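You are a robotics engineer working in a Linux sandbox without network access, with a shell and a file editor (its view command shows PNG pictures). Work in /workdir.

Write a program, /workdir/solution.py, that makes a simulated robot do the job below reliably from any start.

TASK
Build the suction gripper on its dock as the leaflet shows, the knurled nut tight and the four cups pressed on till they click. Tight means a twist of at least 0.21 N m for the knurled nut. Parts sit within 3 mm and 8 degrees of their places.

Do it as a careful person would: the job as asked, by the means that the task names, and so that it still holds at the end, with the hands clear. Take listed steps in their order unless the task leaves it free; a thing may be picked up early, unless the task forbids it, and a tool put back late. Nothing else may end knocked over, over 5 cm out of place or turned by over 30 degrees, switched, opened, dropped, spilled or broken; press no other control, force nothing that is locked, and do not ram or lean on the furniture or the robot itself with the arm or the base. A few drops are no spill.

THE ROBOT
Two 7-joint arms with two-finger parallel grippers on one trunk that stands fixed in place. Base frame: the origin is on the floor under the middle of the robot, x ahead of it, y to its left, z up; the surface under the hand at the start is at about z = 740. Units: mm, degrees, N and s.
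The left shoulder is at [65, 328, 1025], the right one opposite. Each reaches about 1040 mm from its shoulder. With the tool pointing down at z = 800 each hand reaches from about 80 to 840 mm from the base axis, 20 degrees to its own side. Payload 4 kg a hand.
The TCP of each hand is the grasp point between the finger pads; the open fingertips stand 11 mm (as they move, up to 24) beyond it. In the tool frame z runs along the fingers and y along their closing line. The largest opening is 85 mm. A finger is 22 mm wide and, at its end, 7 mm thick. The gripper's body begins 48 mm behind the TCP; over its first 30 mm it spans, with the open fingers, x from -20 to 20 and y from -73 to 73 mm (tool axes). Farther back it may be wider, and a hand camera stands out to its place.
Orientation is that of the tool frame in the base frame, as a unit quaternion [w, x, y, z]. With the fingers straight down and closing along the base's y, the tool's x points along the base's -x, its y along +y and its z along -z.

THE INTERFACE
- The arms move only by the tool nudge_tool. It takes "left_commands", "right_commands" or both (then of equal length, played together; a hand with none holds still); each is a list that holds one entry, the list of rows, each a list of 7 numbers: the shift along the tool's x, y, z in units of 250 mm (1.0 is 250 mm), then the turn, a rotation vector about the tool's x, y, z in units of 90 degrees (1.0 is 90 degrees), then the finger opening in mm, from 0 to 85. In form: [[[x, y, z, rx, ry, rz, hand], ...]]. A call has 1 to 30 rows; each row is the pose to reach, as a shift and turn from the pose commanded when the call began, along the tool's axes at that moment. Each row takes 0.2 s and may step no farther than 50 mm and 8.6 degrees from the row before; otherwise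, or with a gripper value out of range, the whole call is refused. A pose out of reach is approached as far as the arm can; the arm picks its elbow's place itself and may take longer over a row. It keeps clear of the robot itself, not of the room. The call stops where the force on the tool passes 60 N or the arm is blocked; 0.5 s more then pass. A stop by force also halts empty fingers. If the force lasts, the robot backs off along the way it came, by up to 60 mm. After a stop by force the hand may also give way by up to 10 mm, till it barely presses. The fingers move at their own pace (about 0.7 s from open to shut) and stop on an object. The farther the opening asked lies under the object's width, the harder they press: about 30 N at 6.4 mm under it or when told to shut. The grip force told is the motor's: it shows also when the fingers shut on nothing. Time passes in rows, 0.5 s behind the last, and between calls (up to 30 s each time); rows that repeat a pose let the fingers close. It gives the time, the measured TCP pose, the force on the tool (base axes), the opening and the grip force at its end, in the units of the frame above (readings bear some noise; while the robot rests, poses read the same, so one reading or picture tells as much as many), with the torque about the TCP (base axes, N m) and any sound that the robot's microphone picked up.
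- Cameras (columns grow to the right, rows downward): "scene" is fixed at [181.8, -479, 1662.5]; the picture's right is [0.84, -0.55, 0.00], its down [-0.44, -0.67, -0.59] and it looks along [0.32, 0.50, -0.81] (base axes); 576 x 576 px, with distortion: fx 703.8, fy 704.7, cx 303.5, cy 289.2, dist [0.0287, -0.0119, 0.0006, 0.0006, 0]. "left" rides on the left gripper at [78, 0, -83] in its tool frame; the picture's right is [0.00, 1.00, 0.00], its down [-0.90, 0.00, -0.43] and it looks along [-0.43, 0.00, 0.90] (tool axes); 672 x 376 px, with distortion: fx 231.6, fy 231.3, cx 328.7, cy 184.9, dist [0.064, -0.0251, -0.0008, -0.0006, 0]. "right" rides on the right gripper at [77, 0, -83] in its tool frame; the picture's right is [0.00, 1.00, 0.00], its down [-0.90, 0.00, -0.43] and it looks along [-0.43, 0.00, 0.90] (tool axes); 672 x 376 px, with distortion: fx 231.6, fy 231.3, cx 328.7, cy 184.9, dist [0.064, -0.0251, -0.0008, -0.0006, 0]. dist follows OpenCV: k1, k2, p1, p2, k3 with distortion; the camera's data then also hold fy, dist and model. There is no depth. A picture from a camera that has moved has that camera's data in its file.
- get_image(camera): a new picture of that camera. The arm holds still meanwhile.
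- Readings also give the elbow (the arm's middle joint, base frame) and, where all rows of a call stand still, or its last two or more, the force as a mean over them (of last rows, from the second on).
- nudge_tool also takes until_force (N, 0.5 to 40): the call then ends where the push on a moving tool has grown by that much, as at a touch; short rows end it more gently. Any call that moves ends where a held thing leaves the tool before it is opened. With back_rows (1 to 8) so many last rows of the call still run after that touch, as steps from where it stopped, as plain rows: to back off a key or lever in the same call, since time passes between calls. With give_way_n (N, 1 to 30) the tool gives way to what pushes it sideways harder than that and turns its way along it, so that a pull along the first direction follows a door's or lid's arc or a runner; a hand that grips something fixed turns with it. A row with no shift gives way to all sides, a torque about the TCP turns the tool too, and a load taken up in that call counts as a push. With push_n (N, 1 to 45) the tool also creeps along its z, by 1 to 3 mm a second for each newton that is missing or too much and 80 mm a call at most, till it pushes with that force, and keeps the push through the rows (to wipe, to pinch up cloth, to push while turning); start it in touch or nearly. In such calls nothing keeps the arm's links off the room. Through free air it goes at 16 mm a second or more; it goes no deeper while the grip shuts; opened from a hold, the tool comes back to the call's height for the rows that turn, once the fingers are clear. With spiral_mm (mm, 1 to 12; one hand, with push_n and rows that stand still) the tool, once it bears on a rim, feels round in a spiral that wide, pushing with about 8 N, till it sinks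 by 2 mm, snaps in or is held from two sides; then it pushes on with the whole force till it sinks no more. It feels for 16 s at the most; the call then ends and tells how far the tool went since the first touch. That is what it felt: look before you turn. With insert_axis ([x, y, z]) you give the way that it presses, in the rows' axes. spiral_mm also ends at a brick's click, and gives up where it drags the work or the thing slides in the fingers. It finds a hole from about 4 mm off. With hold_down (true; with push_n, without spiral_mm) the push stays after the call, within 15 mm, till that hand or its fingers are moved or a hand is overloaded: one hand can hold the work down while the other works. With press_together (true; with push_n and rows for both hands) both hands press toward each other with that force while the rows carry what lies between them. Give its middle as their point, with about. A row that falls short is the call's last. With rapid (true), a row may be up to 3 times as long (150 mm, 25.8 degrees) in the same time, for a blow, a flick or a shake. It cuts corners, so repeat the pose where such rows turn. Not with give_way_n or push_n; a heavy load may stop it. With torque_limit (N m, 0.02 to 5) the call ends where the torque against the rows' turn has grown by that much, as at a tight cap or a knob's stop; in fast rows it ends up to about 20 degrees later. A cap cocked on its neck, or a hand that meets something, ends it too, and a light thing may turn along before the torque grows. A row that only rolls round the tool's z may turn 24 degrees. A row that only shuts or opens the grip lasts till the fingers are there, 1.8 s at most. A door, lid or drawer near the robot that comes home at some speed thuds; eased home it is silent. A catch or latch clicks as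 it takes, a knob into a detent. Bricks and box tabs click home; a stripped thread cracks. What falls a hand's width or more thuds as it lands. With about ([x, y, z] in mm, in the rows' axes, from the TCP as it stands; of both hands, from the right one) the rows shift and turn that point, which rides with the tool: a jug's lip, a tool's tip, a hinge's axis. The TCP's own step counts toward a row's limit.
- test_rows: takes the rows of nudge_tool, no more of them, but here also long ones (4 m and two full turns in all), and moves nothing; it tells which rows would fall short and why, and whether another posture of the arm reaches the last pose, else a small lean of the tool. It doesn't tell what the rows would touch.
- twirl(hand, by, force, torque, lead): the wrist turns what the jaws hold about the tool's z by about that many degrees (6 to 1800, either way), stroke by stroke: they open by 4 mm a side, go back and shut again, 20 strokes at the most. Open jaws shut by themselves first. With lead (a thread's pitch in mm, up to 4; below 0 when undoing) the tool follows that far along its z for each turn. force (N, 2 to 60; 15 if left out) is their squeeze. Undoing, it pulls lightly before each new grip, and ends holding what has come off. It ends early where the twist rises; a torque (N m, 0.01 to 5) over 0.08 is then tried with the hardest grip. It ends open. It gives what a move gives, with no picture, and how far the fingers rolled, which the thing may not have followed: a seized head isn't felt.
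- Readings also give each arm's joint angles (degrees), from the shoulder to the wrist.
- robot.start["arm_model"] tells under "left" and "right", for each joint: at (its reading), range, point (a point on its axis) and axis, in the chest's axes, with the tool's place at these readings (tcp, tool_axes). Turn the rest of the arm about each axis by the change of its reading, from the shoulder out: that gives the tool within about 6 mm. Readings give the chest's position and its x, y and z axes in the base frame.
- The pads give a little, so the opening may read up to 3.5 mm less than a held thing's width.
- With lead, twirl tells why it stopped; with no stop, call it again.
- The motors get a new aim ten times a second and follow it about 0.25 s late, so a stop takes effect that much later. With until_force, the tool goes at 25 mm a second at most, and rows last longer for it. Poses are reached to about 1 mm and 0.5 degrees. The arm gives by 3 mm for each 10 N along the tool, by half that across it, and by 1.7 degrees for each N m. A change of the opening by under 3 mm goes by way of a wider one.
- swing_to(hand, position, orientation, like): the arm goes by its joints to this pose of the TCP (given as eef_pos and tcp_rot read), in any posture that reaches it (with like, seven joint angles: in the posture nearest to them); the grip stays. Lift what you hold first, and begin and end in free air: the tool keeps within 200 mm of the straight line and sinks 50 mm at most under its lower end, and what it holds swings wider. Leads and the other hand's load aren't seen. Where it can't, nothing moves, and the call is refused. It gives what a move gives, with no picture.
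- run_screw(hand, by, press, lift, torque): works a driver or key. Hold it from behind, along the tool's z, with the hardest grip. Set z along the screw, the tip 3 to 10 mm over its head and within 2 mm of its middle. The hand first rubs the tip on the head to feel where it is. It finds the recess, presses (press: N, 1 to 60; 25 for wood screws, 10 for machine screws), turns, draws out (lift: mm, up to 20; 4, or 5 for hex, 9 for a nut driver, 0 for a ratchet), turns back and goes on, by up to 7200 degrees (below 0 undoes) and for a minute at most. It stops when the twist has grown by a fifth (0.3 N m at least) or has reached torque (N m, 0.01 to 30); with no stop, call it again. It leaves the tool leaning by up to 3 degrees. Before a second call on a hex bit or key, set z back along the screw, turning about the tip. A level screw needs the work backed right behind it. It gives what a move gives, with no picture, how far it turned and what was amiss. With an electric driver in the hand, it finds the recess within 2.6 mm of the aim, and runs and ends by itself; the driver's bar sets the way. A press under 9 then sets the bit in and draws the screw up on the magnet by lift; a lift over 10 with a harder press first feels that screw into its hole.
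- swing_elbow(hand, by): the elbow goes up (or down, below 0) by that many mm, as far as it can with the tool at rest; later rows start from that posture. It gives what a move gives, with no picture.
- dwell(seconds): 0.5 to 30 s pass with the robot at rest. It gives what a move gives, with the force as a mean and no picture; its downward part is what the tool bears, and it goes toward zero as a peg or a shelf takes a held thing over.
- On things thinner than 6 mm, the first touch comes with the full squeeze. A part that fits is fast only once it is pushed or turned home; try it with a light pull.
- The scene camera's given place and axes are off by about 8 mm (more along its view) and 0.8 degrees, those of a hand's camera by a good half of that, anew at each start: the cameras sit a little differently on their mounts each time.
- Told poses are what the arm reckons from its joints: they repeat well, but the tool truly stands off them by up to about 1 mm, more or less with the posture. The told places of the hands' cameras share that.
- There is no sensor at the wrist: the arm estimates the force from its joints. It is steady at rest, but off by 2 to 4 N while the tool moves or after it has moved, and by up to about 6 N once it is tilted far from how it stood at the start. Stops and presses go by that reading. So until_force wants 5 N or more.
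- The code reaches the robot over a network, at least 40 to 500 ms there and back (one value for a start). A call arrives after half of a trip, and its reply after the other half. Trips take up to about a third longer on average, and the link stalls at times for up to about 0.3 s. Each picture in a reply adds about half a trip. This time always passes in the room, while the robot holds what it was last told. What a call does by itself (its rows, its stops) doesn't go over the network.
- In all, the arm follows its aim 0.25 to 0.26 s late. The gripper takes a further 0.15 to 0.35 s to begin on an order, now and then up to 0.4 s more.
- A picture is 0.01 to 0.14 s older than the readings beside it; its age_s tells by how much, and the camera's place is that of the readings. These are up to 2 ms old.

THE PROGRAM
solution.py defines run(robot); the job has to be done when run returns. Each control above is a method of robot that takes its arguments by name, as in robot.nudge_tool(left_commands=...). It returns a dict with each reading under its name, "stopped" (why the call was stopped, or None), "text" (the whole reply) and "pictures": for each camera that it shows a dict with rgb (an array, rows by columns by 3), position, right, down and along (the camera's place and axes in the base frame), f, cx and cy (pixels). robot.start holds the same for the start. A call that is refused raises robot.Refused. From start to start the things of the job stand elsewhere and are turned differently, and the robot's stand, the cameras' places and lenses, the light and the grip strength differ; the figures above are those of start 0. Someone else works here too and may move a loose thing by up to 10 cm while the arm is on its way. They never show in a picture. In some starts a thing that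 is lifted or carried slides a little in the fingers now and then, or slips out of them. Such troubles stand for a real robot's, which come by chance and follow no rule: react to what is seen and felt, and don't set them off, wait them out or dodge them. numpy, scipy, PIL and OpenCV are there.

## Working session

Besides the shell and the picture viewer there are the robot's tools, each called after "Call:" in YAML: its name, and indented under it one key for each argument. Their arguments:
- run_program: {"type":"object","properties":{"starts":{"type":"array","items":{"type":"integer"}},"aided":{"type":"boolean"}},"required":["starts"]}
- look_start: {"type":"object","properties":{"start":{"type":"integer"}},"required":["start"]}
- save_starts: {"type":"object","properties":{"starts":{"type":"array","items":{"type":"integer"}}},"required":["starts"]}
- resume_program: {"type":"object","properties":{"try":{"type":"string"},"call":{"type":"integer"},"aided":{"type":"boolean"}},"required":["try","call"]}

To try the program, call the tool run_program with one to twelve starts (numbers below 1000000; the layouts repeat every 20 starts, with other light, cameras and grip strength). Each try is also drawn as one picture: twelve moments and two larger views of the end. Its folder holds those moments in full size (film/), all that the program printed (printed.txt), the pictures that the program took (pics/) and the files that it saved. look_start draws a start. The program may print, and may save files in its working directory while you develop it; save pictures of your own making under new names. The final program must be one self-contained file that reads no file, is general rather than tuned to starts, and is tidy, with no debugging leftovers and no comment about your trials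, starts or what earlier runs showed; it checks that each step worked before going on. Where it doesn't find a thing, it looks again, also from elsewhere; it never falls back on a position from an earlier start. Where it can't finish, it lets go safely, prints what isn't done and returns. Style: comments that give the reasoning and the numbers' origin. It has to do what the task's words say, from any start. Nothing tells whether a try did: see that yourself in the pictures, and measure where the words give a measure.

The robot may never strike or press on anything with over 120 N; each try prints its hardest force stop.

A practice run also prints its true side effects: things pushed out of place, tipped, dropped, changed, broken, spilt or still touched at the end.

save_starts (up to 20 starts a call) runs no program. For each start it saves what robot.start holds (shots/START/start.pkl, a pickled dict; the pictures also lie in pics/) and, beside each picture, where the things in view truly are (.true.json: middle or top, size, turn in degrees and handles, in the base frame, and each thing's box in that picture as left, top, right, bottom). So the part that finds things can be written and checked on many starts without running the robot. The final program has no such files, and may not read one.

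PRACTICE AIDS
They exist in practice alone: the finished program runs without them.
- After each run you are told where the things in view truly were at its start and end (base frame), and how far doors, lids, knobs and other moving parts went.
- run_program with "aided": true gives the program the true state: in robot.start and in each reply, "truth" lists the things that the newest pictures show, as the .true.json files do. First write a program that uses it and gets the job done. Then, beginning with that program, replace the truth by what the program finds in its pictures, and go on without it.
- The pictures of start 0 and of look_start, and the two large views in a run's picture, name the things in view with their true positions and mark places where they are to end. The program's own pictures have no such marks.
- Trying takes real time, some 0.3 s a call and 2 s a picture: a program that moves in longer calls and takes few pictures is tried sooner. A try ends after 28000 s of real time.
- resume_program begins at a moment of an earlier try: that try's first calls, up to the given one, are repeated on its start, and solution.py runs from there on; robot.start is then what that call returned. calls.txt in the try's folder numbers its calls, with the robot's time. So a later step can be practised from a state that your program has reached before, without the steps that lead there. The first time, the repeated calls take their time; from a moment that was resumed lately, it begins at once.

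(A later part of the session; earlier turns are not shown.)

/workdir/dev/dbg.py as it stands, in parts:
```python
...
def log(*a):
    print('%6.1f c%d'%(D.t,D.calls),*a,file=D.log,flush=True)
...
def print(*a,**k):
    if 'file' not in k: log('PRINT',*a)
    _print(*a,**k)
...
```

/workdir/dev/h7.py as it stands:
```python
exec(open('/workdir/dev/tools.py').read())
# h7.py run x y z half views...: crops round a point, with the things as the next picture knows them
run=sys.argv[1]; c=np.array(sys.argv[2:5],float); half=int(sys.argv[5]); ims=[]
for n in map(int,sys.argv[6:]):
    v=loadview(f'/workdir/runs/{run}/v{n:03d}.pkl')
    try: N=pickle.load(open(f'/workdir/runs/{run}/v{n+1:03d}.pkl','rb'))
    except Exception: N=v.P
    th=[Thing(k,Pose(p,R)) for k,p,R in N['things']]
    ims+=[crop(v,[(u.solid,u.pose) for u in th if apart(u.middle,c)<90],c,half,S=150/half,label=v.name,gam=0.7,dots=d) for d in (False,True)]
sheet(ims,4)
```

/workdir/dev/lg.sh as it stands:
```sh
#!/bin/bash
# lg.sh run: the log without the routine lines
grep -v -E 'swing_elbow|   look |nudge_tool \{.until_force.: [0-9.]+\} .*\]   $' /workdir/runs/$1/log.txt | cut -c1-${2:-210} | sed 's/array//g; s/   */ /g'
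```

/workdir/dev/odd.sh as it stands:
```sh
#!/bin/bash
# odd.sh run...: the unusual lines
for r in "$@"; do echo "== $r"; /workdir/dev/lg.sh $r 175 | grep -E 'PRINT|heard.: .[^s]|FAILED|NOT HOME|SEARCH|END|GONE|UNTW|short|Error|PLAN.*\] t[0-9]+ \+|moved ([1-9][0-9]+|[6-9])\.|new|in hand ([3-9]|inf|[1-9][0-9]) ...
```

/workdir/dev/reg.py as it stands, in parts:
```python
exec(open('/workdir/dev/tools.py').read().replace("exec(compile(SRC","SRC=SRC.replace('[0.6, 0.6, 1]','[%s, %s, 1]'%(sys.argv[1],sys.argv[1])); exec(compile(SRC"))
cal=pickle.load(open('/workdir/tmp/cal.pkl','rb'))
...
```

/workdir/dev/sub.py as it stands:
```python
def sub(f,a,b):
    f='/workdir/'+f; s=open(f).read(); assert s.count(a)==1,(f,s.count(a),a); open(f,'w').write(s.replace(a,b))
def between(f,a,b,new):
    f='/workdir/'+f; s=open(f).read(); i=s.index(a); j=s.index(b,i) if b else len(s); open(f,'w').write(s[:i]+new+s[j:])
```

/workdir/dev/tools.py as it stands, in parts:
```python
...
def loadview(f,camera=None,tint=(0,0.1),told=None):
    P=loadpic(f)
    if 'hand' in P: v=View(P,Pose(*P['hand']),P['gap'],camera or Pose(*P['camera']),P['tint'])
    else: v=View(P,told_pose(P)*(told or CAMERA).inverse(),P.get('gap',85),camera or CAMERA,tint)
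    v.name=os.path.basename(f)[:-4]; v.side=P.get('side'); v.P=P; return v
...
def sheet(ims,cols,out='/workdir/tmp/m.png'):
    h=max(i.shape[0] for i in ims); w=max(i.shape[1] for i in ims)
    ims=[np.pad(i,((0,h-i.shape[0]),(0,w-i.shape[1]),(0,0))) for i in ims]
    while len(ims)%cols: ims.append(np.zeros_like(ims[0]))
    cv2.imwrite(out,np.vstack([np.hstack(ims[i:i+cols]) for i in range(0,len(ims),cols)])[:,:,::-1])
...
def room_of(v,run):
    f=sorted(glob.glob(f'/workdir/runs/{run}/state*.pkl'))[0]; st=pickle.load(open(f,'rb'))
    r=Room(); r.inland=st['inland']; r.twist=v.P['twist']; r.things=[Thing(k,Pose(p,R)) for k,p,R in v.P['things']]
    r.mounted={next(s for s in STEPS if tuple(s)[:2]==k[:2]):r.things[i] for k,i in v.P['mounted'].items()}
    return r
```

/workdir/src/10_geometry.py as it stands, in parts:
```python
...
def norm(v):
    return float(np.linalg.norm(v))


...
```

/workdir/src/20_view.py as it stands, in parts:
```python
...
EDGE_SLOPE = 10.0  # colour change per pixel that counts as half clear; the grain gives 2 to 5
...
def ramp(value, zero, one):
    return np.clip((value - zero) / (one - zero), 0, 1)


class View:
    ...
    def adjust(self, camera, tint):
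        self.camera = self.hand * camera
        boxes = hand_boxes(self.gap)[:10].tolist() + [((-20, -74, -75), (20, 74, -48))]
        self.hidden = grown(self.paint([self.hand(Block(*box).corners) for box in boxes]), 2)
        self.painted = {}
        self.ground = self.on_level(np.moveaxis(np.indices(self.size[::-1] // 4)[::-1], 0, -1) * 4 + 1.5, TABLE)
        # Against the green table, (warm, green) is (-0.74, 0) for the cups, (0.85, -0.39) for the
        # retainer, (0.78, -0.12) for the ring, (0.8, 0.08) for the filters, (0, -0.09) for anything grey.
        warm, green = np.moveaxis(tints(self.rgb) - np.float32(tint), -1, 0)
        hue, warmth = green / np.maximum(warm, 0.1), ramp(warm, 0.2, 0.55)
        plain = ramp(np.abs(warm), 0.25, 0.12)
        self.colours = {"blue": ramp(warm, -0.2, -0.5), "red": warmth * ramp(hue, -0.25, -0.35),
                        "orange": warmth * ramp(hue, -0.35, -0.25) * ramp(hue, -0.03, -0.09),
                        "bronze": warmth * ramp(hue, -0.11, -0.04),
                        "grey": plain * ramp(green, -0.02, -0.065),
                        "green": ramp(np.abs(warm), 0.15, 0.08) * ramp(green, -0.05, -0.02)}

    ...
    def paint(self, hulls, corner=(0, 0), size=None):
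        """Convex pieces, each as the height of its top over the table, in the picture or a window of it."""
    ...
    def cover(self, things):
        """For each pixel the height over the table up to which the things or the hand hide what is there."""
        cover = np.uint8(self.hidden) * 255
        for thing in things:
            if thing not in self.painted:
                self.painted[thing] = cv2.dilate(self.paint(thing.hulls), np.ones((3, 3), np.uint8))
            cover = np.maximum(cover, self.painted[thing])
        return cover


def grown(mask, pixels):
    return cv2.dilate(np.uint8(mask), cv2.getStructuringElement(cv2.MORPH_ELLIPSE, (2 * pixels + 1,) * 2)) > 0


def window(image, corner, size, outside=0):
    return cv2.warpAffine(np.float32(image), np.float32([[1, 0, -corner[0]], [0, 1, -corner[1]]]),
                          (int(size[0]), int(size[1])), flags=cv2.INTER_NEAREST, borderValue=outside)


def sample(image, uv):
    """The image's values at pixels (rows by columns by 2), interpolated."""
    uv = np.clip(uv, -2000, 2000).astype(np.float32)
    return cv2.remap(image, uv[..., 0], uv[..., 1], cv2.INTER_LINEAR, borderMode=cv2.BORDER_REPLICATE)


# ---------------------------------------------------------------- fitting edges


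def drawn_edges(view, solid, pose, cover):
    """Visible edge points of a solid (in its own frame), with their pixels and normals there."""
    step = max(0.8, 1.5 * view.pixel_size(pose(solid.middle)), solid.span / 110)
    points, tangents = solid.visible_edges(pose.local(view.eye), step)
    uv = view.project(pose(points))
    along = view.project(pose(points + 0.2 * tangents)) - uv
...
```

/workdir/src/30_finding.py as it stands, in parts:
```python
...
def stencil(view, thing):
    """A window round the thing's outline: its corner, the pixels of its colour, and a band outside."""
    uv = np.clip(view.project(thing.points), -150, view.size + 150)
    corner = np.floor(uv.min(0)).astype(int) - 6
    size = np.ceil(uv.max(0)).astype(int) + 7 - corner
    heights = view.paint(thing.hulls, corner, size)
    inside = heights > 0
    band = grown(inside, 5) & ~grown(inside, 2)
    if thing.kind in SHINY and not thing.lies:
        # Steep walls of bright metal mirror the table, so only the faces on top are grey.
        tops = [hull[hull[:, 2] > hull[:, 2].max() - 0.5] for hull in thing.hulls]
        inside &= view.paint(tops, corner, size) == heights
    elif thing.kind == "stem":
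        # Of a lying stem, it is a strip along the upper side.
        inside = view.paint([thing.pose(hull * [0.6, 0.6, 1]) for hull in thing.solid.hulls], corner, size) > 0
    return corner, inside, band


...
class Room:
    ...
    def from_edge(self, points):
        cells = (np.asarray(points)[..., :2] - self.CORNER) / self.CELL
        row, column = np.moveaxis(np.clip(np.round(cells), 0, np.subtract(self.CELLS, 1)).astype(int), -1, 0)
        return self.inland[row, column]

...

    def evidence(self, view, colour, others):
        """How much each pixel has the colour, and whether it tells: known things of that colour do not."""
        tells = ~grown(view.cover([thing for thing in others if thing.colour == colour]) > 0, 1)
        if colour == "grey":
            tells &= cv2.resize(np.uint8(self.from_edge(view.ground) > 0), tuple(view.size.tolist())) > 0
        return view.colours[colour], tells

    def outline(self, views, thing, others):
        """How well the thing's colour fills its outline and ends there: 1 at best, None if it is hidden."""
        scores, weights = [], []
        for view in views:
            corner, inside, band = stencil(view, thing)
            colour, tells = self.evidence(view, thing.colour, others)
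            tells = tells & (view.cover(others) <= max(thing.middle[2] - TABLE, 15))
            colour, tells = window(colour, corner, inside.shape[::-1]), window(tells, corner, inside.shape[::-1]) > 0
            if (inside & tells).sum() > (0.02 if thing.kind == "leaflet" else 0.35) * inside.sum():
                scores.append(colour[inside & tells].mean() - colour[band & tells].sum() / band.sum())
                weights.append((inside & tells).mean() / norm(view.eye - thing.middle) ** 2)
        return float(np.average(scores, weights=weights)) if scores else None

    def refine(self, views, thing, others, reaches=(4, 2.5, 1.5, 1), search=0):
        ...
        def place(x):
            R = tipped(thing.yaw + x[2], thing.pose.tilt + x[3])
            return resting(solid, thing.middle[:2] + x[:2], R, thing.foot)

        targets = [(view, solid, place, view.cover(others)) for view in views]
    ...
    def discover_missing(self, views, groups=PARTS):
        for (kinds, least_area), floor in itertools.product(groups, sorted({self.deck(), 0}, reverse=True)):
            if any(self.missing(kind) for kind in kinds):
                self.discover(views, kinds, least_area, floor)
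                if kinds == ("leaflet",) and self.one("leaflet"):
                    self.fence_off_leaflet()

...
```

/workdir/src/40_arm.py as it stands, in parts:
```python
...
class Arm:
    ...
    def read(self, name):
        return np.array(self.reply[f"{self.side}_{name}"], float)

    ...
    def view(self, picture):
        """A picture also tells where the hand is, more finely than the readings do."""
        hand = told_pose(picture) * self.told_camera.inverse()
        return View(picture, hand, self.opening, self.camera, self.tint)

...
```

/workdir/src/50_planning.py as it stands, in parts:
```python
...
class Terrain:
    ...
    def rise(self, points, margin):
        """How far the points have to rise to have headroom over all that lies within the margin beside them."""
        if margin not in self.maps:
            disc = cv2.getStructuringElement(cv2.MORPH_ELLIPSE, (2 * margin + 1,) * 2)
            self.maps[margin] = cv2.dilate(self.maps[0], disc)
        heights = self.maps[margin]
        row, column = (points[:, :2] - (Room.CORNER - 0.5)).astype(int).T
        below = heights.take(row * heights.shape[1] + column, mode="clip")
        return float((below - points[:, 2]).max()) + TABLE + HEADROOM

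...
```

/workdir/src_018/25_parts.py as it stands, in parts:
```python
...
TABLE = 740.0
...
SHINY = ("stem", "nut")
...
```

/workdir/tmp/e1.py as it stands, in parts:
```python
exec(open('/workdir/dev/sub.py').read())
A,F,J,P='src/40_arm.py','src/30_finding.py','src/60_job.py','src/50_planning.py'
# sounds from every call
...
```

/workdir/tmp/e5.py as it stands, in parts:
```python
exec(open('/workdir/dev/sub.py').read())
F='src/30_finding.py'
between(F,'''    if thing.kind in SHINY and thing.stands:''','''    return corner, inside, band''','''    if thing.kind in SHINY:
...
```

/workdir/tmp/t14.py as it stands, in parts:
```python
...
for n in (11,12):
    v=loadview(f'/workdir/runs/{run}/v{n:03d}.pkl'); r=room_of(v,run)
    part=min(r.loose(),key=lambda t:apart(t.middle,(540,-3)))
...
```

```bash
cd /workdir && dev/lg.sh 026_start47 190 | grep -v -E ' seat \(|c[0-9]+ HOME' | awk '/stem slipped/{f=1} {a[NR]=$0} f&&!s{s=NR} END{for(i=s-22;i<s+40;i++)print a[i]}'
```

```text
 502.5 c193 CHECK
 508.7 c196 ==== STEP 7 ('stem', 0, 111.5, 120) real 715
 508.7 c196 PLAN l stem [526.7 250.8 765. ] t0 c0.7/1.0 y0 l0 w14 tip17.0 -> port 0 +0.0 y0 l0 (2.3s)
 524.6 c200 now stem [526.3 251. 765. ] tilt 0.0 yaw 19.9 m1.43 moved 0.4 
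 524.6 c200 PLAN l stem [526.3 251. 765. ] t0 c0.2/0.5 y0 l0 w14 tip17.0 -> port 0 +0.0 y0 l0 (0.2s)
 532.8 c204 in hand 0.8 [-0.2 -0. 0.1 0.1 0. ] 0.48 [-0.4 -0. 0.2 0.3 0. ] 0.49 
 537.6 c206 in hand 3.0 [ 0.4 0. 0. 1.4 -0. ] 0.34 [-0.2 0.1 2.4 -0.1 -0. ] 0.41 
 542.4 c208 lower stem off [-0.93 -0.29 2.63]
 546.0 c211 ==== STEP 8 ('stem', 1, 111.5, 120) real 761
 546.0 c211 PLAN r stem [ 349.8 -229.6 765. ] t0 c0.7/1.2 y0 l0 w14 tip17.0 -> port 1 +0.0 y0 l0 (2.2s)
 556.2 c214 now stem [ 349.3 -228.3 765. ] tilt 0.0 yaw -0.0 m1.26 moved 1.4 
 556.2 c214 PLAN r stem [ 349.3 -228.3 765. ] t0 c0.2/0.7 y0 l0 w14 tip17.0 -> port 1 +0.0 y0 l0 (0.5s)
 564.8 c218 in hand 0.2 [ 0.2 0. 0.1 -0.2 0. ] 0.51 [ 0.1 0. 0.2 -0.3 0. ] 0.50 
 573.2 c221 in hand 0.2 [0. 0. 0. 0.1 0. ] 0.51 [ 0. -0. 0.1 0. 0. ] 0.50 
 578.1 c223 lower stem off [-0.44 0.23 1.78]
 581.8 c226 ==== STEP 9 ('stem', 2, 111.5, 120) real 805
 581.8 c226 PLAN r stem [ 574.9 -379.3 765. ] t0 c0.8/1.0 y0 l0 w14 tip17.0 -> port 2 +0.0 y0 l0 (0.7s)
 588.3 c228 now stem [ 574.9 -379.1 765. ] tilt 0.0 yaw 0.0 m1.43 moved 0.2 
 588.3 c228 PLAN r stem [ 574.9 -379.1 765. ] t0 c0.3/0.5 y0 l0 w14 tip17.0 -> port 2 +0.0 y0 l0 (0.2s)
 596.6 c232 in hand 0.6 [-0. -0. -0.1 0.4 0. ] 0.46 [ 0. -0. -0.1 0.3 0. ] 0.45 
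 602.3 c234 nudge_tool {} [ 520.8 -104.5 855.8] F [1.6 1.5 6.7] gap 0.0 j [ 36 38 17 90 -14 53 -14] stopped in row 3 (right hand): the held thing left the tool 
 603.4 c235 SEARCH ['stem']
 713.4 c283 PRINT Trying again: the stem slipped out of the fingers.
 713.4 c283 CHECK
 721.6 c286 ==== STEP 9 ('stem', 2, 111.5, 120) real 946
 721.6 c286 PLAN l stem [680.2 -19.3 765. ] t0 c2.5/2.5 y0 l12 w14 tip19.2 -> port 2 +0.0 y0 l12 (0.5s)
 735.7 c289 now stem [678.8 -18.5 765. ] tilt 0.0 yaw -0.0 m1.50 moved 1.6 
 735.7 c289 PLAN l stem [678.8 -18.5 765. ] t0 c1.9/1.9 y0 l12 w14 tip19.2 -> port 2 +0.0 y0 l12 (0.7s)
 745.3 c293 in hand 0.9 [-0.3 -0. 0.1 -0.2 -0. ] 0.34 [-0.5 -0. 0.3 -0.1 -0. ] 0.36 
 750.7 c295 in hand 1.0 [-0.1 0.1 0.1 0.4 -0. ] 0.48 [-0. 0. 0.1 0.1 -0. ] 0.50 
 755.6 c297 lower stem off [0.67 0.13 1.41]
 759.7 c300 ==== STEP 10 ('stem', 3, 111.5, 120) real 990
 759.7 c300 SEARCH ['stem']
 871.2 c348 PLAN none Step(kind='stem', port=3, seat=111.5, entry=120)
 871.2 c348 SEARCH ['stem']
 984.9 c399 PRINT Trying again: no stem is to be seen where a hand can get at it.
 984.9 c399 CHECK
 993.2 c402 ==== STEP 10 ('stem', 3, 111.5, 120) real 1219
 993.2 c402 SEARCH ['stem']
1104.7 c448 PLAN none Step(kind='stem', port=3, seat=111.5, entry=120)
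1104.7 c448 SEARCH ['stem']
1213.4 c494 PRINT Trying again: no stem is to be seen where a hand can get at it.
1213.4 c494 CHECK
1221.6 c497 ==== STEP 10 ('stem', 3, 111.5, 120) real 1418
1221.6 c497 SEARCH ['stem']
1330.8 c541 PLAN none Step(kind='stem', port=3, seat=111.5, entry=120)
1330.8 c541 SEARCH ['stem']
1444.5 c592 PRINT Trying again: no stem is to be seen where a hand can get at it.
1444.5 c592 CHECK
1452.7 c595 ==== STEP 10 ('stem', 3, 111.5, 120) real 1645
1452.7 c595 SEARCH ['stem']
1564.9 c641 PLAN none Step(kind='stem', port=3, seat=111.5, entry=120)
1564.9 c641 SEARCH ['stem']
1677.1 c690 PRINT Trying again: no stem is to be seen where a hand can get at it.
1677.1 c690 CHECK
1685.4 c693 ==== STEP 10 ('stem', 3, 111.5, 120) real 1889
1685.4 c693 SEARCH ['stem']
1798.5 c739 PLAN none Step(kind='stem', port=3, seat=111.5, entry=120)
1798.5 c739 SEARCH ['stem']
1908.6 c787 PRINT Trying again: no stem is to be seen where a hand can get at it.
1908.6 c787 CHECK
1916.8 c790 ==== STEP 10 ('stem', 3, 111.5, 120) real 2137
```

```bash
cd /workdir && grep look runs/026_start47/log.txt | awk '$1>595 && $1<725' | cut -c1-100; export OMP_NUM_THREADS=1; N=$(grep look runs/026_start47/log.txt | awk '$1>603 && $1<725{print substr($4,2)}' | head -1); echo $N
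```

```text
 596.6 c232    look v069 right [ 575.21 -379.03  781.35] gap 14.0
 607.2 c238    look v070 right [ 409.03 -105.46  927.87] gap 85.1
 612.2 c240    look v071 right [ 430.93 -480.29  935.01] gap 85.1
 619.4 c243    look v072 right [ 446.37 -185.04  932.28] gap 85.1
 624.0 c246    look v073 right [429.75   0.05 932.37] gap 85.1
 627.4 c248    look v074 right [444.73 185.27 932.73] gap 85.1
 637.5 c252    look v075 left [443.95 535.13 934.23] gap 85.1
 640.9 c254    look v076 left [429.96 719.15 932.63] gap 85.1
 644.8 c256    look v077 left [276.37 574.66 933.84] gap 85.1
 653.9 c259    look v078 left [304.98 195.79 932.27] gap 85.1
 659.6 c261    look v079 left [276.58 -94.78 931.84] gap 85.1
 667.3 c263    look v080 left [ 287.16 -214.09  932.86] gap 85.1
 678.2 c266    look v081 right [ 275.31 -575.52  932.84] gap 85.1
 682.1 c268    look v082 right [ 280.96 -718.54  932.96] gap 85.1
 686.4 c270    look v083 right [ 639.95 -478.8   934.44] gap 85.1
 691.7 c273    look v084 right [ 640.27 -240.66  933.71] gap 85.1
 697.1 c276    look v085 right [640.04   0.18 933.21] gap 85.1
 700.6 c278    look v086 right [654.   184.55 932.43] gap 85.1
 709.7 c281    look v087 left [642.11 478.82 930.66] gap 85.1
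 713.4 c283    look v088 left [641.92 719.92 933.  ] gap 85.1
 721.6 c286    look v089 right [424.    50.71 953.14] gap 85.1
070
```

```bash
cd /workdir && export OMP_NUM_THREADS=1; python3 dev/h7.py 026_start47 520 -118 779 35 70 72 73 79 80 84
```

```text
(no output)
```

View /workdir/tmp/m.png

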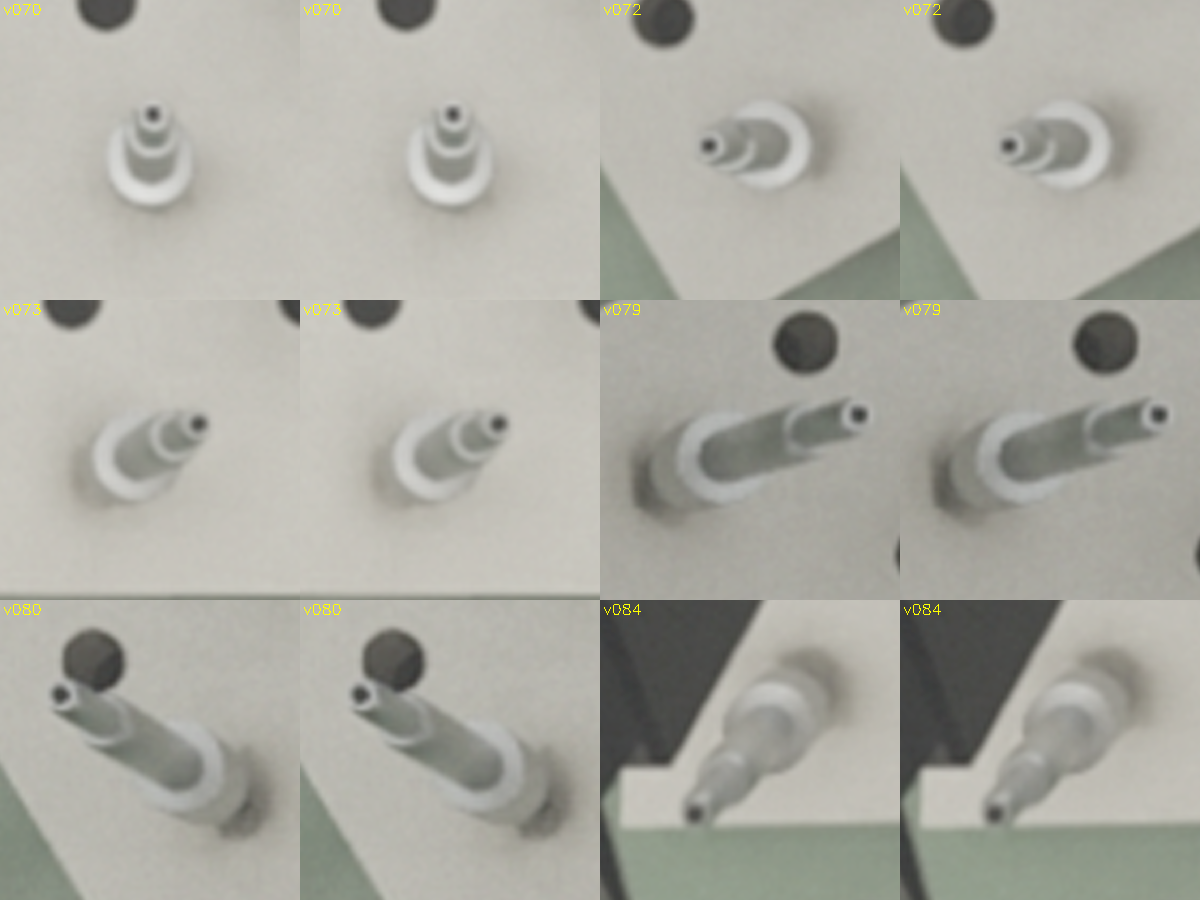

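```bash
cd /workdir && cat dev/reg.py && cat > tmp/ed.py <<'E'
exec(open('/workdir/dev/sub.py').read())
sub('src/20_view.py','''        self.painted = {}
''','''        self.painted, self.faces = {}, {}
''')
sub('src/20_view.py','''        return cover


def grown(mask, pixels):
    return cv2.dilate(np.uint8(mask), cv2.getStructuringElement(cv2.MORPH_ELLIPSE, (2 * pixels + 1,) * 2)) > 0
''','''        return cover

    def face(self, fixture):
        """The pixels of a fixture's low, plain faces, and how far each is from looking plain.

        A grey part shows on them by its sharp edges, or by being far lighter or darker. Shadows are soft and mild.
        """
        if fixture not in self.faces:
            heights, edges = self.paint(fixture.hulls), np.ones_like(self.hidden)
            column, row = np.round(drawn_edges(self, fixture.solid, fixture.pose, 0 * heights)[1]).astype(int).T
            edges[4:-4, 4:-4], edges[row, column] = False, True
            face = (heights > 0) & ~grown(edges | (heights > 25), 4)
            slope = np.linalg.norm(np.gradient(self.smooth, axis=(0, 1)), axis=(0, 3))
            light = np.log(self.smooth.mean(2) + 4)
            odd = np.abs(light - np.median(light[face])) if face.any() else 0
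            self.faces[fixture] = face, np.maximum(ramp(slope / EDGE_SLOPE, 0.6, 1.2), ramp(odd, 0.5, 0.7))
        return self.faces[fixture]


def disc(radius):
    return cv2.getStructuringElement(cv2.MORPH_ELLIPSE, (2 * radius + 1,) * 2)


def grown(mask, pixels):
    return cv2.dilate(np.uint8(mask), disc(pixels)) > 0
''')
sub('src/50_planning.py','''            disc = cv2.getStructuringElement(cv2.MORPH_ELLIPSE, (2 * margin + 1,) * 2)
            self.maps[margin] = cv2.dilate(self.maps[0], disc)
''','''            self.maps[margin] = cv2.dilate(self.maps[0], disc(margin))
''')
between('src/30_finding.py','    def evidence(','    def outline(','''    def evidence(self, view, colour, others):
        """How much each pixel has the colour, and whether it tells: known things of that colour do not.

        On the board and on the dock's plate, what stands out from them is taken for grey.
        """
        amount = view.colours[colour]
        tells = ~grown(view.cover([thing for thing in others if thing.colour == colour]) > 0, 1)
        if colour == "grey":
            tells &= cv2.resize(np.uint8(self.from_edge(view.ground) > 0), tuple(view.size.tolist())) > 0
            for fixture in (thing for thing in others if thing.kind in ("board", "dock")):
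                face, marks = view.face(fixture)
                if face.any():
                    face = face & ~grown(view.cover([thing for thing in others if thing is not fixture]) > 0, 3)
                    marks = cv2.morphologyEx(marks * face, cv2.MORPH_CLOSE, disc(5)) * view.colours["plain"]
                    amount, tells = np.where(face, marks, amount), tells | face
        return amount, tells

''')
sub('src/20_view.py','''                        "grey": plain * ramp(green, -0.02, -0.065),
''','''                        "plain": plain, "grey": plain * ramp(green, -0.02, -0.065),
''')
E
python3 tmp/ed.py; cat > dev/g1.py <<'E'
exec(open('/workdir/dev/tools.py').read())
# g1.py run views: grey evidence and what is discovered
run=sys.argv[1]; ims=[]
for n in map(int,sys.argv[2:]):
    v=loadview(f'/workdir/runs/{run}/v{n:03d}.pkl'); r=room_of(v,run); old=list(r.things); t0=time.time()
    a,t=r.evidence(v,'grey',r.things); t1=time.time(); r.evidence(v,'grey',r.things); t2=time.time()
    r.discover_missing([v])
    print(n,'%.3f %.3f %.1fs'%(t1-t0,t2-t1,time.time()-t2),[(u.kind,u.middle.round(1),round(u.pose.tilt),round(u.filled,2),round(u.merit,2)) for u in r.things if u not in old])
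    im=(255*(v.rgb/255.)**0.75).astype(np.uint8); im[~t]=im[~t]*0.55+np.array([0,0,60]); im[...,0]=np.where(t,np.maximum(im[...,0],255*a),im[...,0]); im[...,1]=np.where(t,im[...,1]*(1-0.7*a),im[...,1]); im[...,2]=np.where(t,im[...,2]*(1-0.7*a),im[...,2])
    cv2.putText(im,str(n),(3,14),0,0.5,(255,255,0),1); ims.append(im)
sheet(ims,2)
E
export OMP_NUM_THREADS=1; python3 dev/g1.py 026_start47 70 72 73 79 80 84
```

```text
exec(open('/workdir/dev/tools.py').read().replace("exec(compile(SRC","SRC=SRC.replace('[0.6, 0.6, 1]','[%s, %s, 1]'%(sys.argv[1],sys.argv[1])); exec(compile(SRC"))
cal=pickle.load(open('/workdir/tmp/cal.pkl','rb'))
for s in range(20):
    vs=survey_views(s)
    for v in vs: c=cal[s,v.side]; v.adjust(Pose(c[0],c[1]),c[2])
    R=Room(); R.map_table(vs); R.things=[Thing(k,Pose(p,r)) for k,p,r in pickle.load(open('/workdir/tmp/all%d.pkl'%s,'rb')) if k not in('sleeve','nut','stem')]
    if R.one('leaflet'): R.fence_off_leaflet()
    R.discover_missing(vs,PARTS[-1:]); out=[]
    for t in truth(s):
        k=AB[t['name']]; c=np.array(t['centre'])
        if k in('sleeve','nut','stem'):
            o=min((u for u in R.things if u.kind==k),key=lambda u:apart(u.middle,c),default=None)
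            if o is None or apart(o.middle,c)>5 or abs(o.pose.tilt-t['tilt'])>20: out.append('%s t%d %s'%(k,t['tilt'],o and 'e%.0f t%.0f m%.2f'%(apart(o.middle,c),o.pose.tilt,o.merit)))
    if out: print(s,out,flush=True)
70 0.101 0.008 1.1s [('stem', array([ 521.5, -118.4,  779. ]), 0, 0.86, 1.42)]
72 0.077 0.008 0.4s [('nut', array([ 519.4, -120.1,  769.4]), 90, 0.76, 1.13)]
73 0.074 0.008 0.4s [('stem', array([ 524.9, -124.8,  763.5]), 103, 0.89, 1.17)]
79 0.076 0.008 1.3s [('stem', array([ 529.9, -116.4,  763.8]), 104, 0.78, 1.0), ('stem', array([ 532.5, -127.6,  749.5]), 102, 0.94, 0.1)]
80 0.075 0.008 0.9s [('stem', array([ 526.5, -112.5,  763.6]), 103, 0.79, 1.06)]
84 0.077 0.008 0.6s [('nut', array([ 526.8, -122.3,  769.4]), 90, 0.8, 1.08)]
```

View /workdir/tmp/m.png

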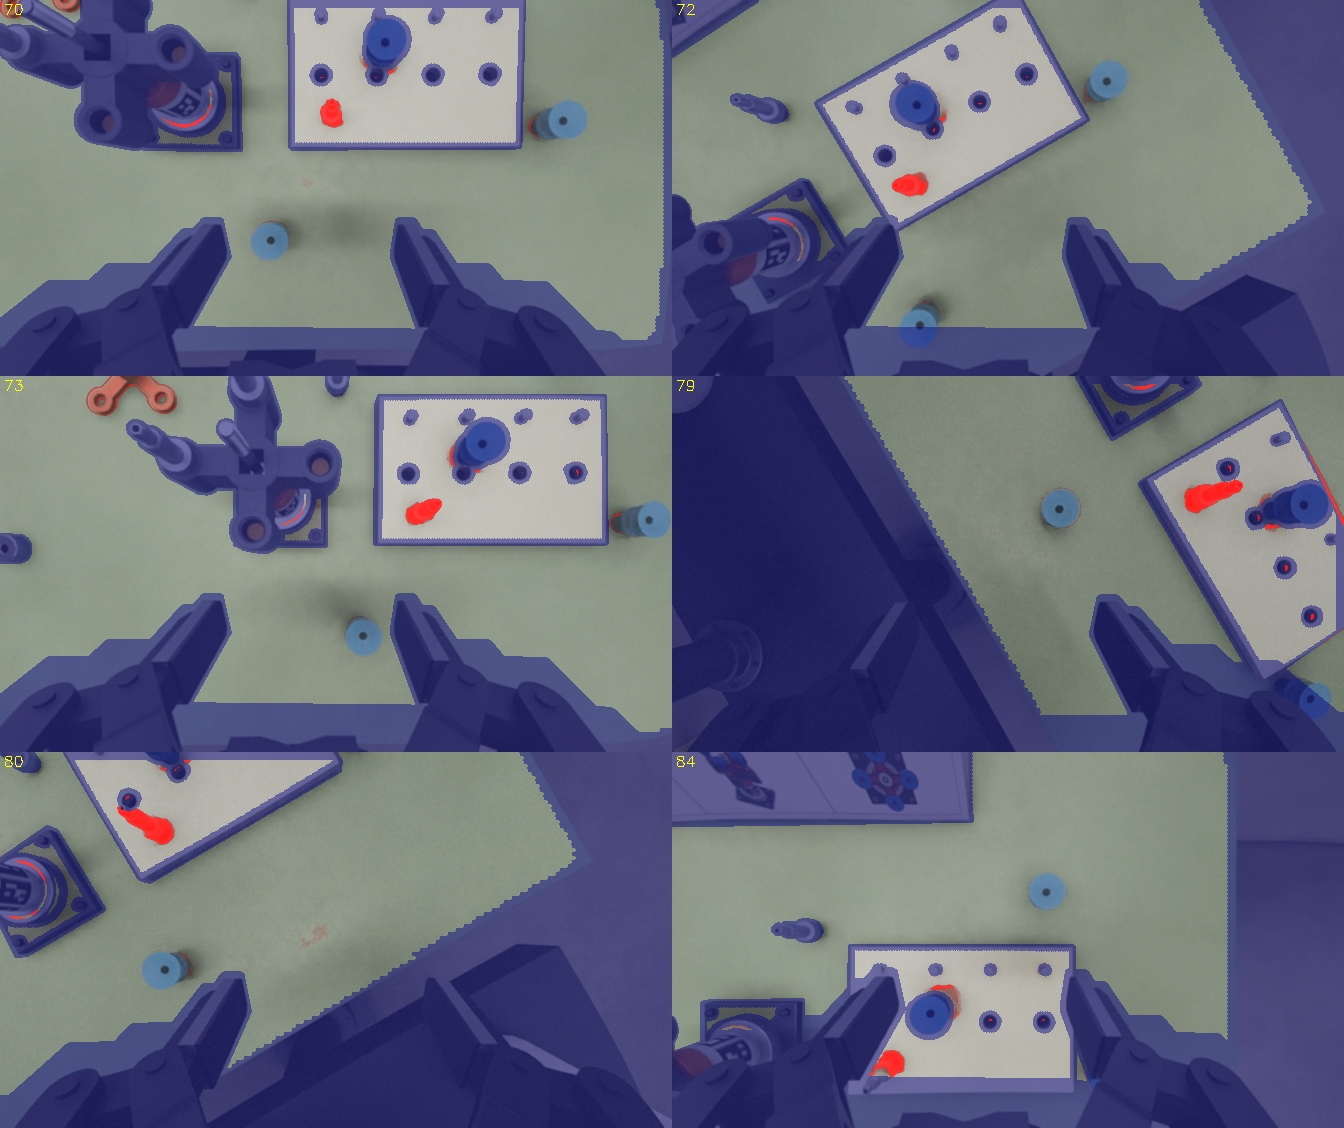

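```bash
cd /workdir && cat > tmp/ed.py <<'E'
exec(open('/workdir/dev/sub.py').read())
sub('src/30_finding.py','''    band = grown(inside, 5) & ~grown(inside, 2)
    if thing.kind in SHINY and not thing.lies:
''','''    band = grown(inside, 5) & ~grown(inside, 2)
    if 5 < thing.foot - TABLE < 30:
        # On the board or the dock's plate, all of a part stands out.
        return corner, inside, band
    if thing.kind in SHINY and not thing.lies:
''')
sub('dev/tools.py',"    return r\n","    for t in r.things: t.merit=1.3\n    return r\n")
E
python3 tmp/ed.py; export OMP_NUM_THREADS=1; python3 dev/g1.py 026_start47 70 72 73 79 80 84 89; dev/odd.sh 026_start4{1,2,3,4,5,6,9} | grep -v PLAN | cut -c1-150
```

```text
70 0.088 0.008 1.1s [('stem', array([ 521.5, -118.4,  779. ]), 0, 0.86, 1.43)]
72 0.084 0.008 0.4s [('stem', array([ 521.3, -118.2,  779. ]), 0, 0.76, 1.28)]
73 0.079 0.011 0.4s [('stem', array([ 520.2, -118.3,  779. ]), 0, 0.83, 1.27)]
79 0.073 0.008 1.0s [('stem', array([ 514.9, -116.7,  779. ]), 0, 0.83, 1.22)]
80 0.073 0.007 0.5s [('stem', array([ 514.6, -121.1,  779. ]), 0, 0.87, 1.27)]
84 0.079 0.008 0.6s [('stem', array([ 525.1, -111.1,  763.6]), 101, 0.82, 1.1)]
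89 0.073 0.007 0.4s [('stem', array([ 520.4, -118.8,  779. ]), 0, 0.83, 1.31)]
== 026_start41
 128.6 c46 now filter [682.3 33.9 749. ] tilt 0.0 yaw 0.0 m1.54 moved 83.0 
 128.6 c46 GONE filter [653.5 -44. 749. ] tilt 0.0 yaw 0.0 m1.60 
 128.6 c46 PRINT Trying again: the filter is not in the fingers as planned.
 482.0 c221 NOT HOME stem 7.393539083959747 [-0.76 -0.02 7.39 0.86] 
 541.0 c246 in hand 4.1 [1. 0.1 0.5 1.2 0. ] 0.53 [-0.1 -0.1 3.7 -0.1 -0. ] 0.64 
 868.5 c310 nudge_tool {} [ 467. -269. 949.9] F [-0.7 -2.5 1.9] gap 0.0 j [ 12 22 8 99 -7 63 -40] {'heard': 'thud'} stopped in row 23 (right hand): th
 869.3 c311 SEARCH ['cup']
 878.2 c316 now cup [ 655. -348.1 771.9] tilt 82.3 yaw 180.0 m1.68 moved 298.2 
 878.2 c316 PRINT Trying again: the cup slipped out of the fingers.
 903.1 c325 nudge_tool {} [421.7 -37.5 861.3] F [-3. 2.9 1.1] gap 0.0 j [ 39 33 0 98 -1 48 -20] stopped in row 15 (right hand): the held thing left th
 903.9 c326 SEARCH ['cup']
 908.7 c329 now cup [ 501.9 -135.8 756.7] tilt 66.5 yaw 18.0 m1.47 moved 91.1 
 908.7 c329 PRINT Trying again: the cup slipped out of the fingers.
 949.8 c346 now cup [403.8 6.1 757.9] tilt 82.3 yaw 59.5 m1.48 moved 6.5 
 949.8 c346 GONE cup [400.5 0.5 756.7] tilt 66.5 yaw 59.7 m0.00 
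 960.7 c350 now cup [407.4 10.9 757.9] tilt 82.3 yaw 59.7 m1.58 moved 6.0 
1029.9 c382 PRINT The gripper is built.
1029.9 c382 END real 1331 cpu 139
== 026_start42
 173.6 c65 in hand 12.0 [-0.1 -0.1 -0.4 0.5 0. ] 0.11 [-0. -0. 10.8 0.1 -0. ] 0.49 
 414.2 c191 NOT HOME stem 7.841558622143495 [-0.62 0.59 7.84 0.72] 
 443.5 c203 now retainer [508.3 170.9 748.8] tilt 0.0 yaw 41.2 m1.66 moved 70.9 
 443.5 c203 GONE retainer [576. 149.6 748.8] tilt 0.0 yaw 43.1 m1.50 
 443.5 c203 PRINT Trying again: the retainer is not in the fingers as planned.
 834.3 c306 PRINT The gripper is built.
 834.3 c306 END real 1153 cpu 103
== 026_start43
 138.6 c48 now ring [347.9 110.7 749.4] tilt 0.0 yaw 0.0 m1.42 moved 84.9 
 138.6 c48 GONE ring [348.6 25.8 749.4] tilt 0.0 yaw 0.0 m1.20 
 138.6 c48 PRINT Trying again: the ring is not in the fingers as planned.
 437.1 c193 nudge_tool {} [487.9 49.2 914.7] F [ 3.6 -2. -0.1] gap 0.0 j [ 48 42 13 70 -10 69 -35] stopped in row 14 (right hand): the held thing left
 441.9 c197 NOT HOME stem None 
 441.9 c197 SEARCH ['stem']
 445.4 c199 now stem [395.3 28.9 749.9] tilt 104.1 yaw 37.3 m1.24 moved 82.6 
 445.4 c199 PRINT Trying again: the stem slipped out of the fingers.
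 977.7 c345 NOT HOME cup None [-1. -1. -2. 0.] 
 977.7 c345 SEARCH ['cup']
 994.6 c353 now cup [549.6 119.8 890.9] tilt 82.3 yaw -90.1 m0.98 moved 69.1 
1010.4 c357 GONE cup [549.6 119.8 890.9] tilt 82.3 yaw -90.1 m0.98 
1016.7 c359 SEARCH ['cup']
1032.9 c367 now cup [549.5 120.2 890.9] tilt 82.3 yaw -90.0 m1.00 moved 68.9 
1042.7 c371 GONE cup [549.5 120.2 890.9] tilt 82.3 yaw -90.0 m1.00 
1048.5 c373 now cup [619.6 47.8 756.7] tilt 66.5 yaw 139.7 m0.72 moved 132.8 
1058.3 c375 GONE cup [619.6 47.8 756.7] tilt 66.5 yaw 139.7 m0.72 
1062.1 c376 nudge_tool {} [517.7 44.6 950.5] F [ 9.5 -2.3 20.7] gap 86.4 j [ 56 24 20 103 15 33 -48] {'heard': 'pop'} 
1062.1 c377 now cup [514.4 96.5 890.9] tilt 82.3 yaw 159.8 m1.02 moved 55.0 
1068.9 c380 GONE cup [514.4 96.5 890.9] tilt 82.3 yaw 159.8 m1.02 
1068.9 c380 SEARCH ['cup']
1089.7 c391 now cup [209.5 435.8 757.8] tilt 180.0 yaw -0.0 m1.52 moved 397.6 
1089.7 c391 PRINT Trying again: no cup is to be seen where a hand can get at it.
1195.1 c442 PRINT The gripper is built.
1195.1 c442 END real 1553 cpu 157
== 026_start44
1015.1 c373 PRINT The gripper is built.
1015.1 c373 END real 1352 cpu 132
== 026_start45
 206.8 c74 now cup [ 778.5 -119.5 757.8] tilt 0.0 yaw 0.0 m1.40 moved 95.5 
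 206.8 c74 GONE cup [730.4 -36.9 757.8] tilt 0.0 yaw 0.0 m1.46 
 888.0 c322 PRINT The gripper is built.
 888.0 c322 END real 1192 cpu 116
== 026_start46
 897.3 c337 PRINT The gripper is built.
 897.3 c337 END real 1178 cpu 114
== 026_start49
 125.3 c46 in hand 3.0 [-0.4 -0.1 0.2 0.6 0. ] 0.53 [-0.2 -0.1 0.1 0.2 0. ] 0.51 
 160.4 c61 now ring [398.3 233.3 749.4] tilt 0.0 yaw 0.0 m1.33 moved 93.0 
 160.4 c61 GONE ring [491. 225. 749.4] tilt 0.0 yaw 0.0 m1.34 
 160.4 c61 PRINT Trying again: the ring is not in the fingers as planned.
 895.7 c332 PRINT The gripper is built.
 895.7 c332 END real 1201 cpu 116
```

```bash
cd /workdir && sed 's/array//g; s/   */ /g' runs/026_start43/log.txt | awk '$1>930 && $1<1095' | cut -c1-200 | grep -v swing_elbow
```

```text
 936.5 c321 look v091 right [437.02 101.9 957.16] gap 40.0
 936.5 c321 in hand 0.6 [ 0. 0. -0.2 0. -0. ] 0.56 [ 0. 0. -0.2 0. 0. ] 0.56 
 936.5 c321 seat (([436.1, 101.6, 890.2]), ([-0.3, -0.9, 0.2]), 'yaw -1.4 twist -1.5') s0.49
 941.1 c323 nudge_tool {'until_force': 8.0} [436.2 101.2 933.9] F [-0.2 0.2 1.2] gap 40.0 j [ 54 41 11 68 -7 72 -44] {'heard': 'snap'} stopped in row 8 (right hand): FELT 
 941.9 c324 lower cup off [ 0.22 -0.11 0.12]
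 945.0 c327 look v092 right [ 436.67 101.88 1005.02] gap 49.6
 945.0 c327 seat (([435.9, 102.3, 890. ]), ([0. , 0.5, 0. ]), 'yaw -1.6 twist -1.5') s0.52
 945.0 c327 HOME cup 0.6650800169975225 [ 0.78 -0.56 0.67 0.63] 
 945.0 c327 ==== STEP 16 ('cup', 3, 150, 162) real 1274
 945.0 c327 PLAN r cup [ 672.3 -123.5 757.8] t0 c1.7/2.0 y0 l0 w41 tip21.8 -> port 3 +0.0 y0 l0 (0.6s)
 950.6 c329 look v093 right [ 672.03 -122.82 852.54] gap 85.2
 950.6 c329 now cup [ 670.6 -122.2 757.8] tilt 0.0 yaw 0.0 m1.46 moved 2.1 
 950.6 c329 PLAN r cup [ 670.6 -122.2 757.8] t0 c1.2/1.5 y0 l0 w41 tip21.8 -> port 3 +0.0 y0 l0 (0.4s)
 956.8 c331 nudge_tool {'until_force': 10.0} [ 670.1 -122.6 784.4] F [ 1.1 -0.8 1.7] gap 50.4 j [ 22 60 9 57 -9 64 -14] 
 958.5 c333 look v094 right [ 670.57 -122.61 785.01] gap 40.0
 958.5 c333 in hand 0.6 [ 0.3 -0.2 -0.2 -0.3 0. ] 0.31 [ 0.4 -0.2 -0.3 -0.4 0. ] 0.32 
 964.7 c336 look v095 right [485.94 49.29 958.36] gap 40.0
 964.7 c336 in hand 0.6 [ 0. 0. -0.1 -0.1 0. ] 0.56 [ 0. 0. -0.1 -0. 0. ] 0.56 
 964.7 c336 seat (([486.9, 49.1, 889.7]), ([ 0.4, 0.2, -0.3]), 'yaw -1.4 twist -1.4') s0.47
 969.5 c338 nudge_tool {'until_force': 8.0} [486.8 48.6 935.1] F [ 2.4 -1.1 2.7] gap 40.0 j [ 47 40 10 69 -7 71 -37] {'heard': 'snap'} stopped in row 8 (right hand): FELT 
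 970.2 c339 lower cup off [ 0.09 -0.15 0.85]
 973.4 c342 look v096 right [ 487.05 48.77 1005.35] gap 49.9
 973.4 c342 seat (([487. , 49. , 889.8]), ([ 0.2, 0. , -0.2]), 'yaw -1.2 twist -1.4') s0.48
 973.4 c342 HOME cup 1.9311947727812517 [0.57 0.36 1.93 0.59] 
 973.4 c342 CHECK
 977.7 c345 look v097 right [374.17 101.31 952.55] gap 84.8
 977.7 c345 seat (([486.7, 48.7, 889.8]), ([-0.5, -0.2, -0.2]), 'yaw -1.0 twist -1.4') s0.46
 977.7 c345 HOME cup 0.5698268088429189 [-0.72 0.62 0.57 0.54] 
 977.7 c345 seat (([435.8, 101.9, 889.8]), ([-0.2, 0.3, -0.2]), 'yaw -1.2 twist -1.7') s0.49
 977.7 c345 HOME cup 2.7339410281918592 [-0.6 -0.3 2.73 0.6 ] 
 977.7 c345 seat (([488.8, 152.9, 889.8]), ([-0.1, 0.2, -0.2]), 'yaw -1.2 twist -1.7') s0.48
 977.7 c345 HOME cup 1.9643329836247871 [-0.75 -0.82 1.96 0.51] 
 977.7 c345 seat (([539.8, 99.8, 889.7]), ([ 0.1, -0. , -0.3]), 'yaw -1.2 twist -1.8') s0.48
 977.7 c345 NOT HOME cup None [-1. -1. -2. 0.] 
 977.7 c345 SEARCH ['cup']
 985.9 c347 look v098 right [ 430.31 -480.64 934.27] gap 84.8
 991.2 c350 look v099 right [ 444.76 -184.23 933.35] gap 84.8
 994.6 c353 look v100 right [431.32 -0.58 933.36] gap 84.8
 994.6 c353 now cup [549.6 119.8 890.9] tilt 82.3 yaw -90.1 m0.98 moved 69.1 
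 994.6 c353 ==== STEP 13 ('cup', 0, 150, 162) real 1328
 994.6 c353 PLAN l cup [549.6 119.8 890.9] t82 c6.0/6.8 y-90 l-27 w36 tip10.9 -> [525. 300.] t0 +1.1 y-100 l55 (5.2s)
1010.4 c357 look v101 left [550. 115.64 974. ] gap 85.2
1010.4 c357 GONE cup [549.6 119.8 890.9] tilt 82.3 yaw -90.1 m0.98 
1016.7 c359 look v102 left [441.79 119.33 956.77] gap 85.2
1016.7 c359 PLAN none None
1016.7 c359 SEARCH ['cup']
1023.4 c362 look v103 right [ 446.16 -535.13 933.38] gap 84.8
1030.3 c365 look v104 right [ 443.83 -183.72 932.52] gap 84.8
1032.9 c367 look v105 right [430.44 -0.83 932.92] gap 84.8
1032.9 c367 now cup [549.5 120.2 890.9] tilt 82.3 yaw -90.0 m1.00 moved 68.9 
1032.9 c367 PLAN l cup [549.5 120.2 890.9] t82 c6.0/6.8 y-90 l-27 w36 tip10.9 -> [525. 300.] t0 +1.1 y-100 l55 (0.1s)
1042.7 c371 look v106 left [548.21 115.65 973.66] gap 85.2
1042.7 c371 GONE cup [549.5 120.2 890.9] tilt 82.3 yaw -90.0 m1.00 
1048.5 c373 look v107 left [441.28 119.04 956.13] gap 85.2
1048.5 c373 now cup [619.6 47.8 756.7] tilt 66.5 yaw 139.7 m0.72 moved 132.8 
1048.5 c373 PLAN none None
1048.5 c373 PLAN l cup [619.6 47.8 756.7] t66 c2.1/2.1 y-40 l-3 w41 tip28.8 -> [525. 300.] t66 +0.0 y-40 l-3 (4.6s)
1058.3 c375 look v108 left [609.55 56.51 843.78] gap 85.2
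1058.3 c375 GONE cup [619.6 47.8 756.7] tilt 66.5 yaw 139.7 m0.72 
1062.1 c376 nudge_tool {} [517.7 44.6 950.5] F [ 9.5 -2.3 20.7] gap 86.4 j [ 56 24 20 103 15 33 -48] {'heard': 'pop'} 
1062.1 c377 look v109 left [513.65 41.84 948.68] gap 86.4
1062.1 c377 now cup [514.4 96.5 890.9] tilt 82.3 yaw 159.8 m1.02 moved 55.0 
1062.1 c377 PLAN none None
1062.1 c377 PLAN none Step(kind='cup', port=0, seat=150, entry=162)
1068.9 c380 look v110 left [399.5 99.37 919.44] gap 85.2
1068.9 c380 GONE cup [514.4 96.5 890.9] tilt 82.3 yaw 159.8 m1.02 
1068.9 c380 SEARCH ['cup']
1077.2 c384 look v111 right [ 446.58 -535.47 932.38] gap 84.8
1084.4 c387 look v112 right [ 444.25 -184.32 933.03] gap 84.8
1086.9 c389 look v113 right [431.02 -0.62 933.33] gap 84.8
1089.7 c391 look v114 right [445.05 185.27 956.05] gap 84.8
1089.7 c391 now cup [209.5 435.8 757.8] tilt 180.0 yaw -0.0 m1.52 moved 397.6 
1089.7 c391 PRINT Trying again: no cup is to be seen where a hand can get at it.
1089.7 c391 CHECK
1092.6 c393 look v115 right [373.63 100.99 951.86] gap 84.8
1092.6 c393 seat (([486.7, 48.7, 889.6]), ([ 0. , -0.2, -0.4]), 'yaw -1.1 twist -1.9') s0.49
1092.6 c393 HOME cup 0.5606870377636833 [-0.73 0.51 0.56 0.56] 
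1092.6 c393 seat (([435.7, 101.9, 889.6]), ([-0.2, 0.2, -0.4]), 'yaw -1.2 twist -2.2') s0.49
1092.6 c393 HOME cup 2.8420203083140345 [-0.54 -0.35 2.84 0.55] 
1092.6 c393 seat (([488.8, 152.8, 889.8]), ([-0.1, 0.2, -0.2]), 'yaw -1.2 twist -2.2') s0.48
1092.6 c393 HOME cup 1.7538464710163797 [-0.65 -0.73 1.75 0.52] 
1092.6 c393 ==== STEP 13 ('cup', 0, 150, 162) real 1439
1092.6 c393 PLAN l cup [209.5 435.8 757.8] t180 c5.0/5.9 y40 l-45 w36 tip24.4 -> [525. 325.] t82 +0.0 y120 l53 (3.1s)
```

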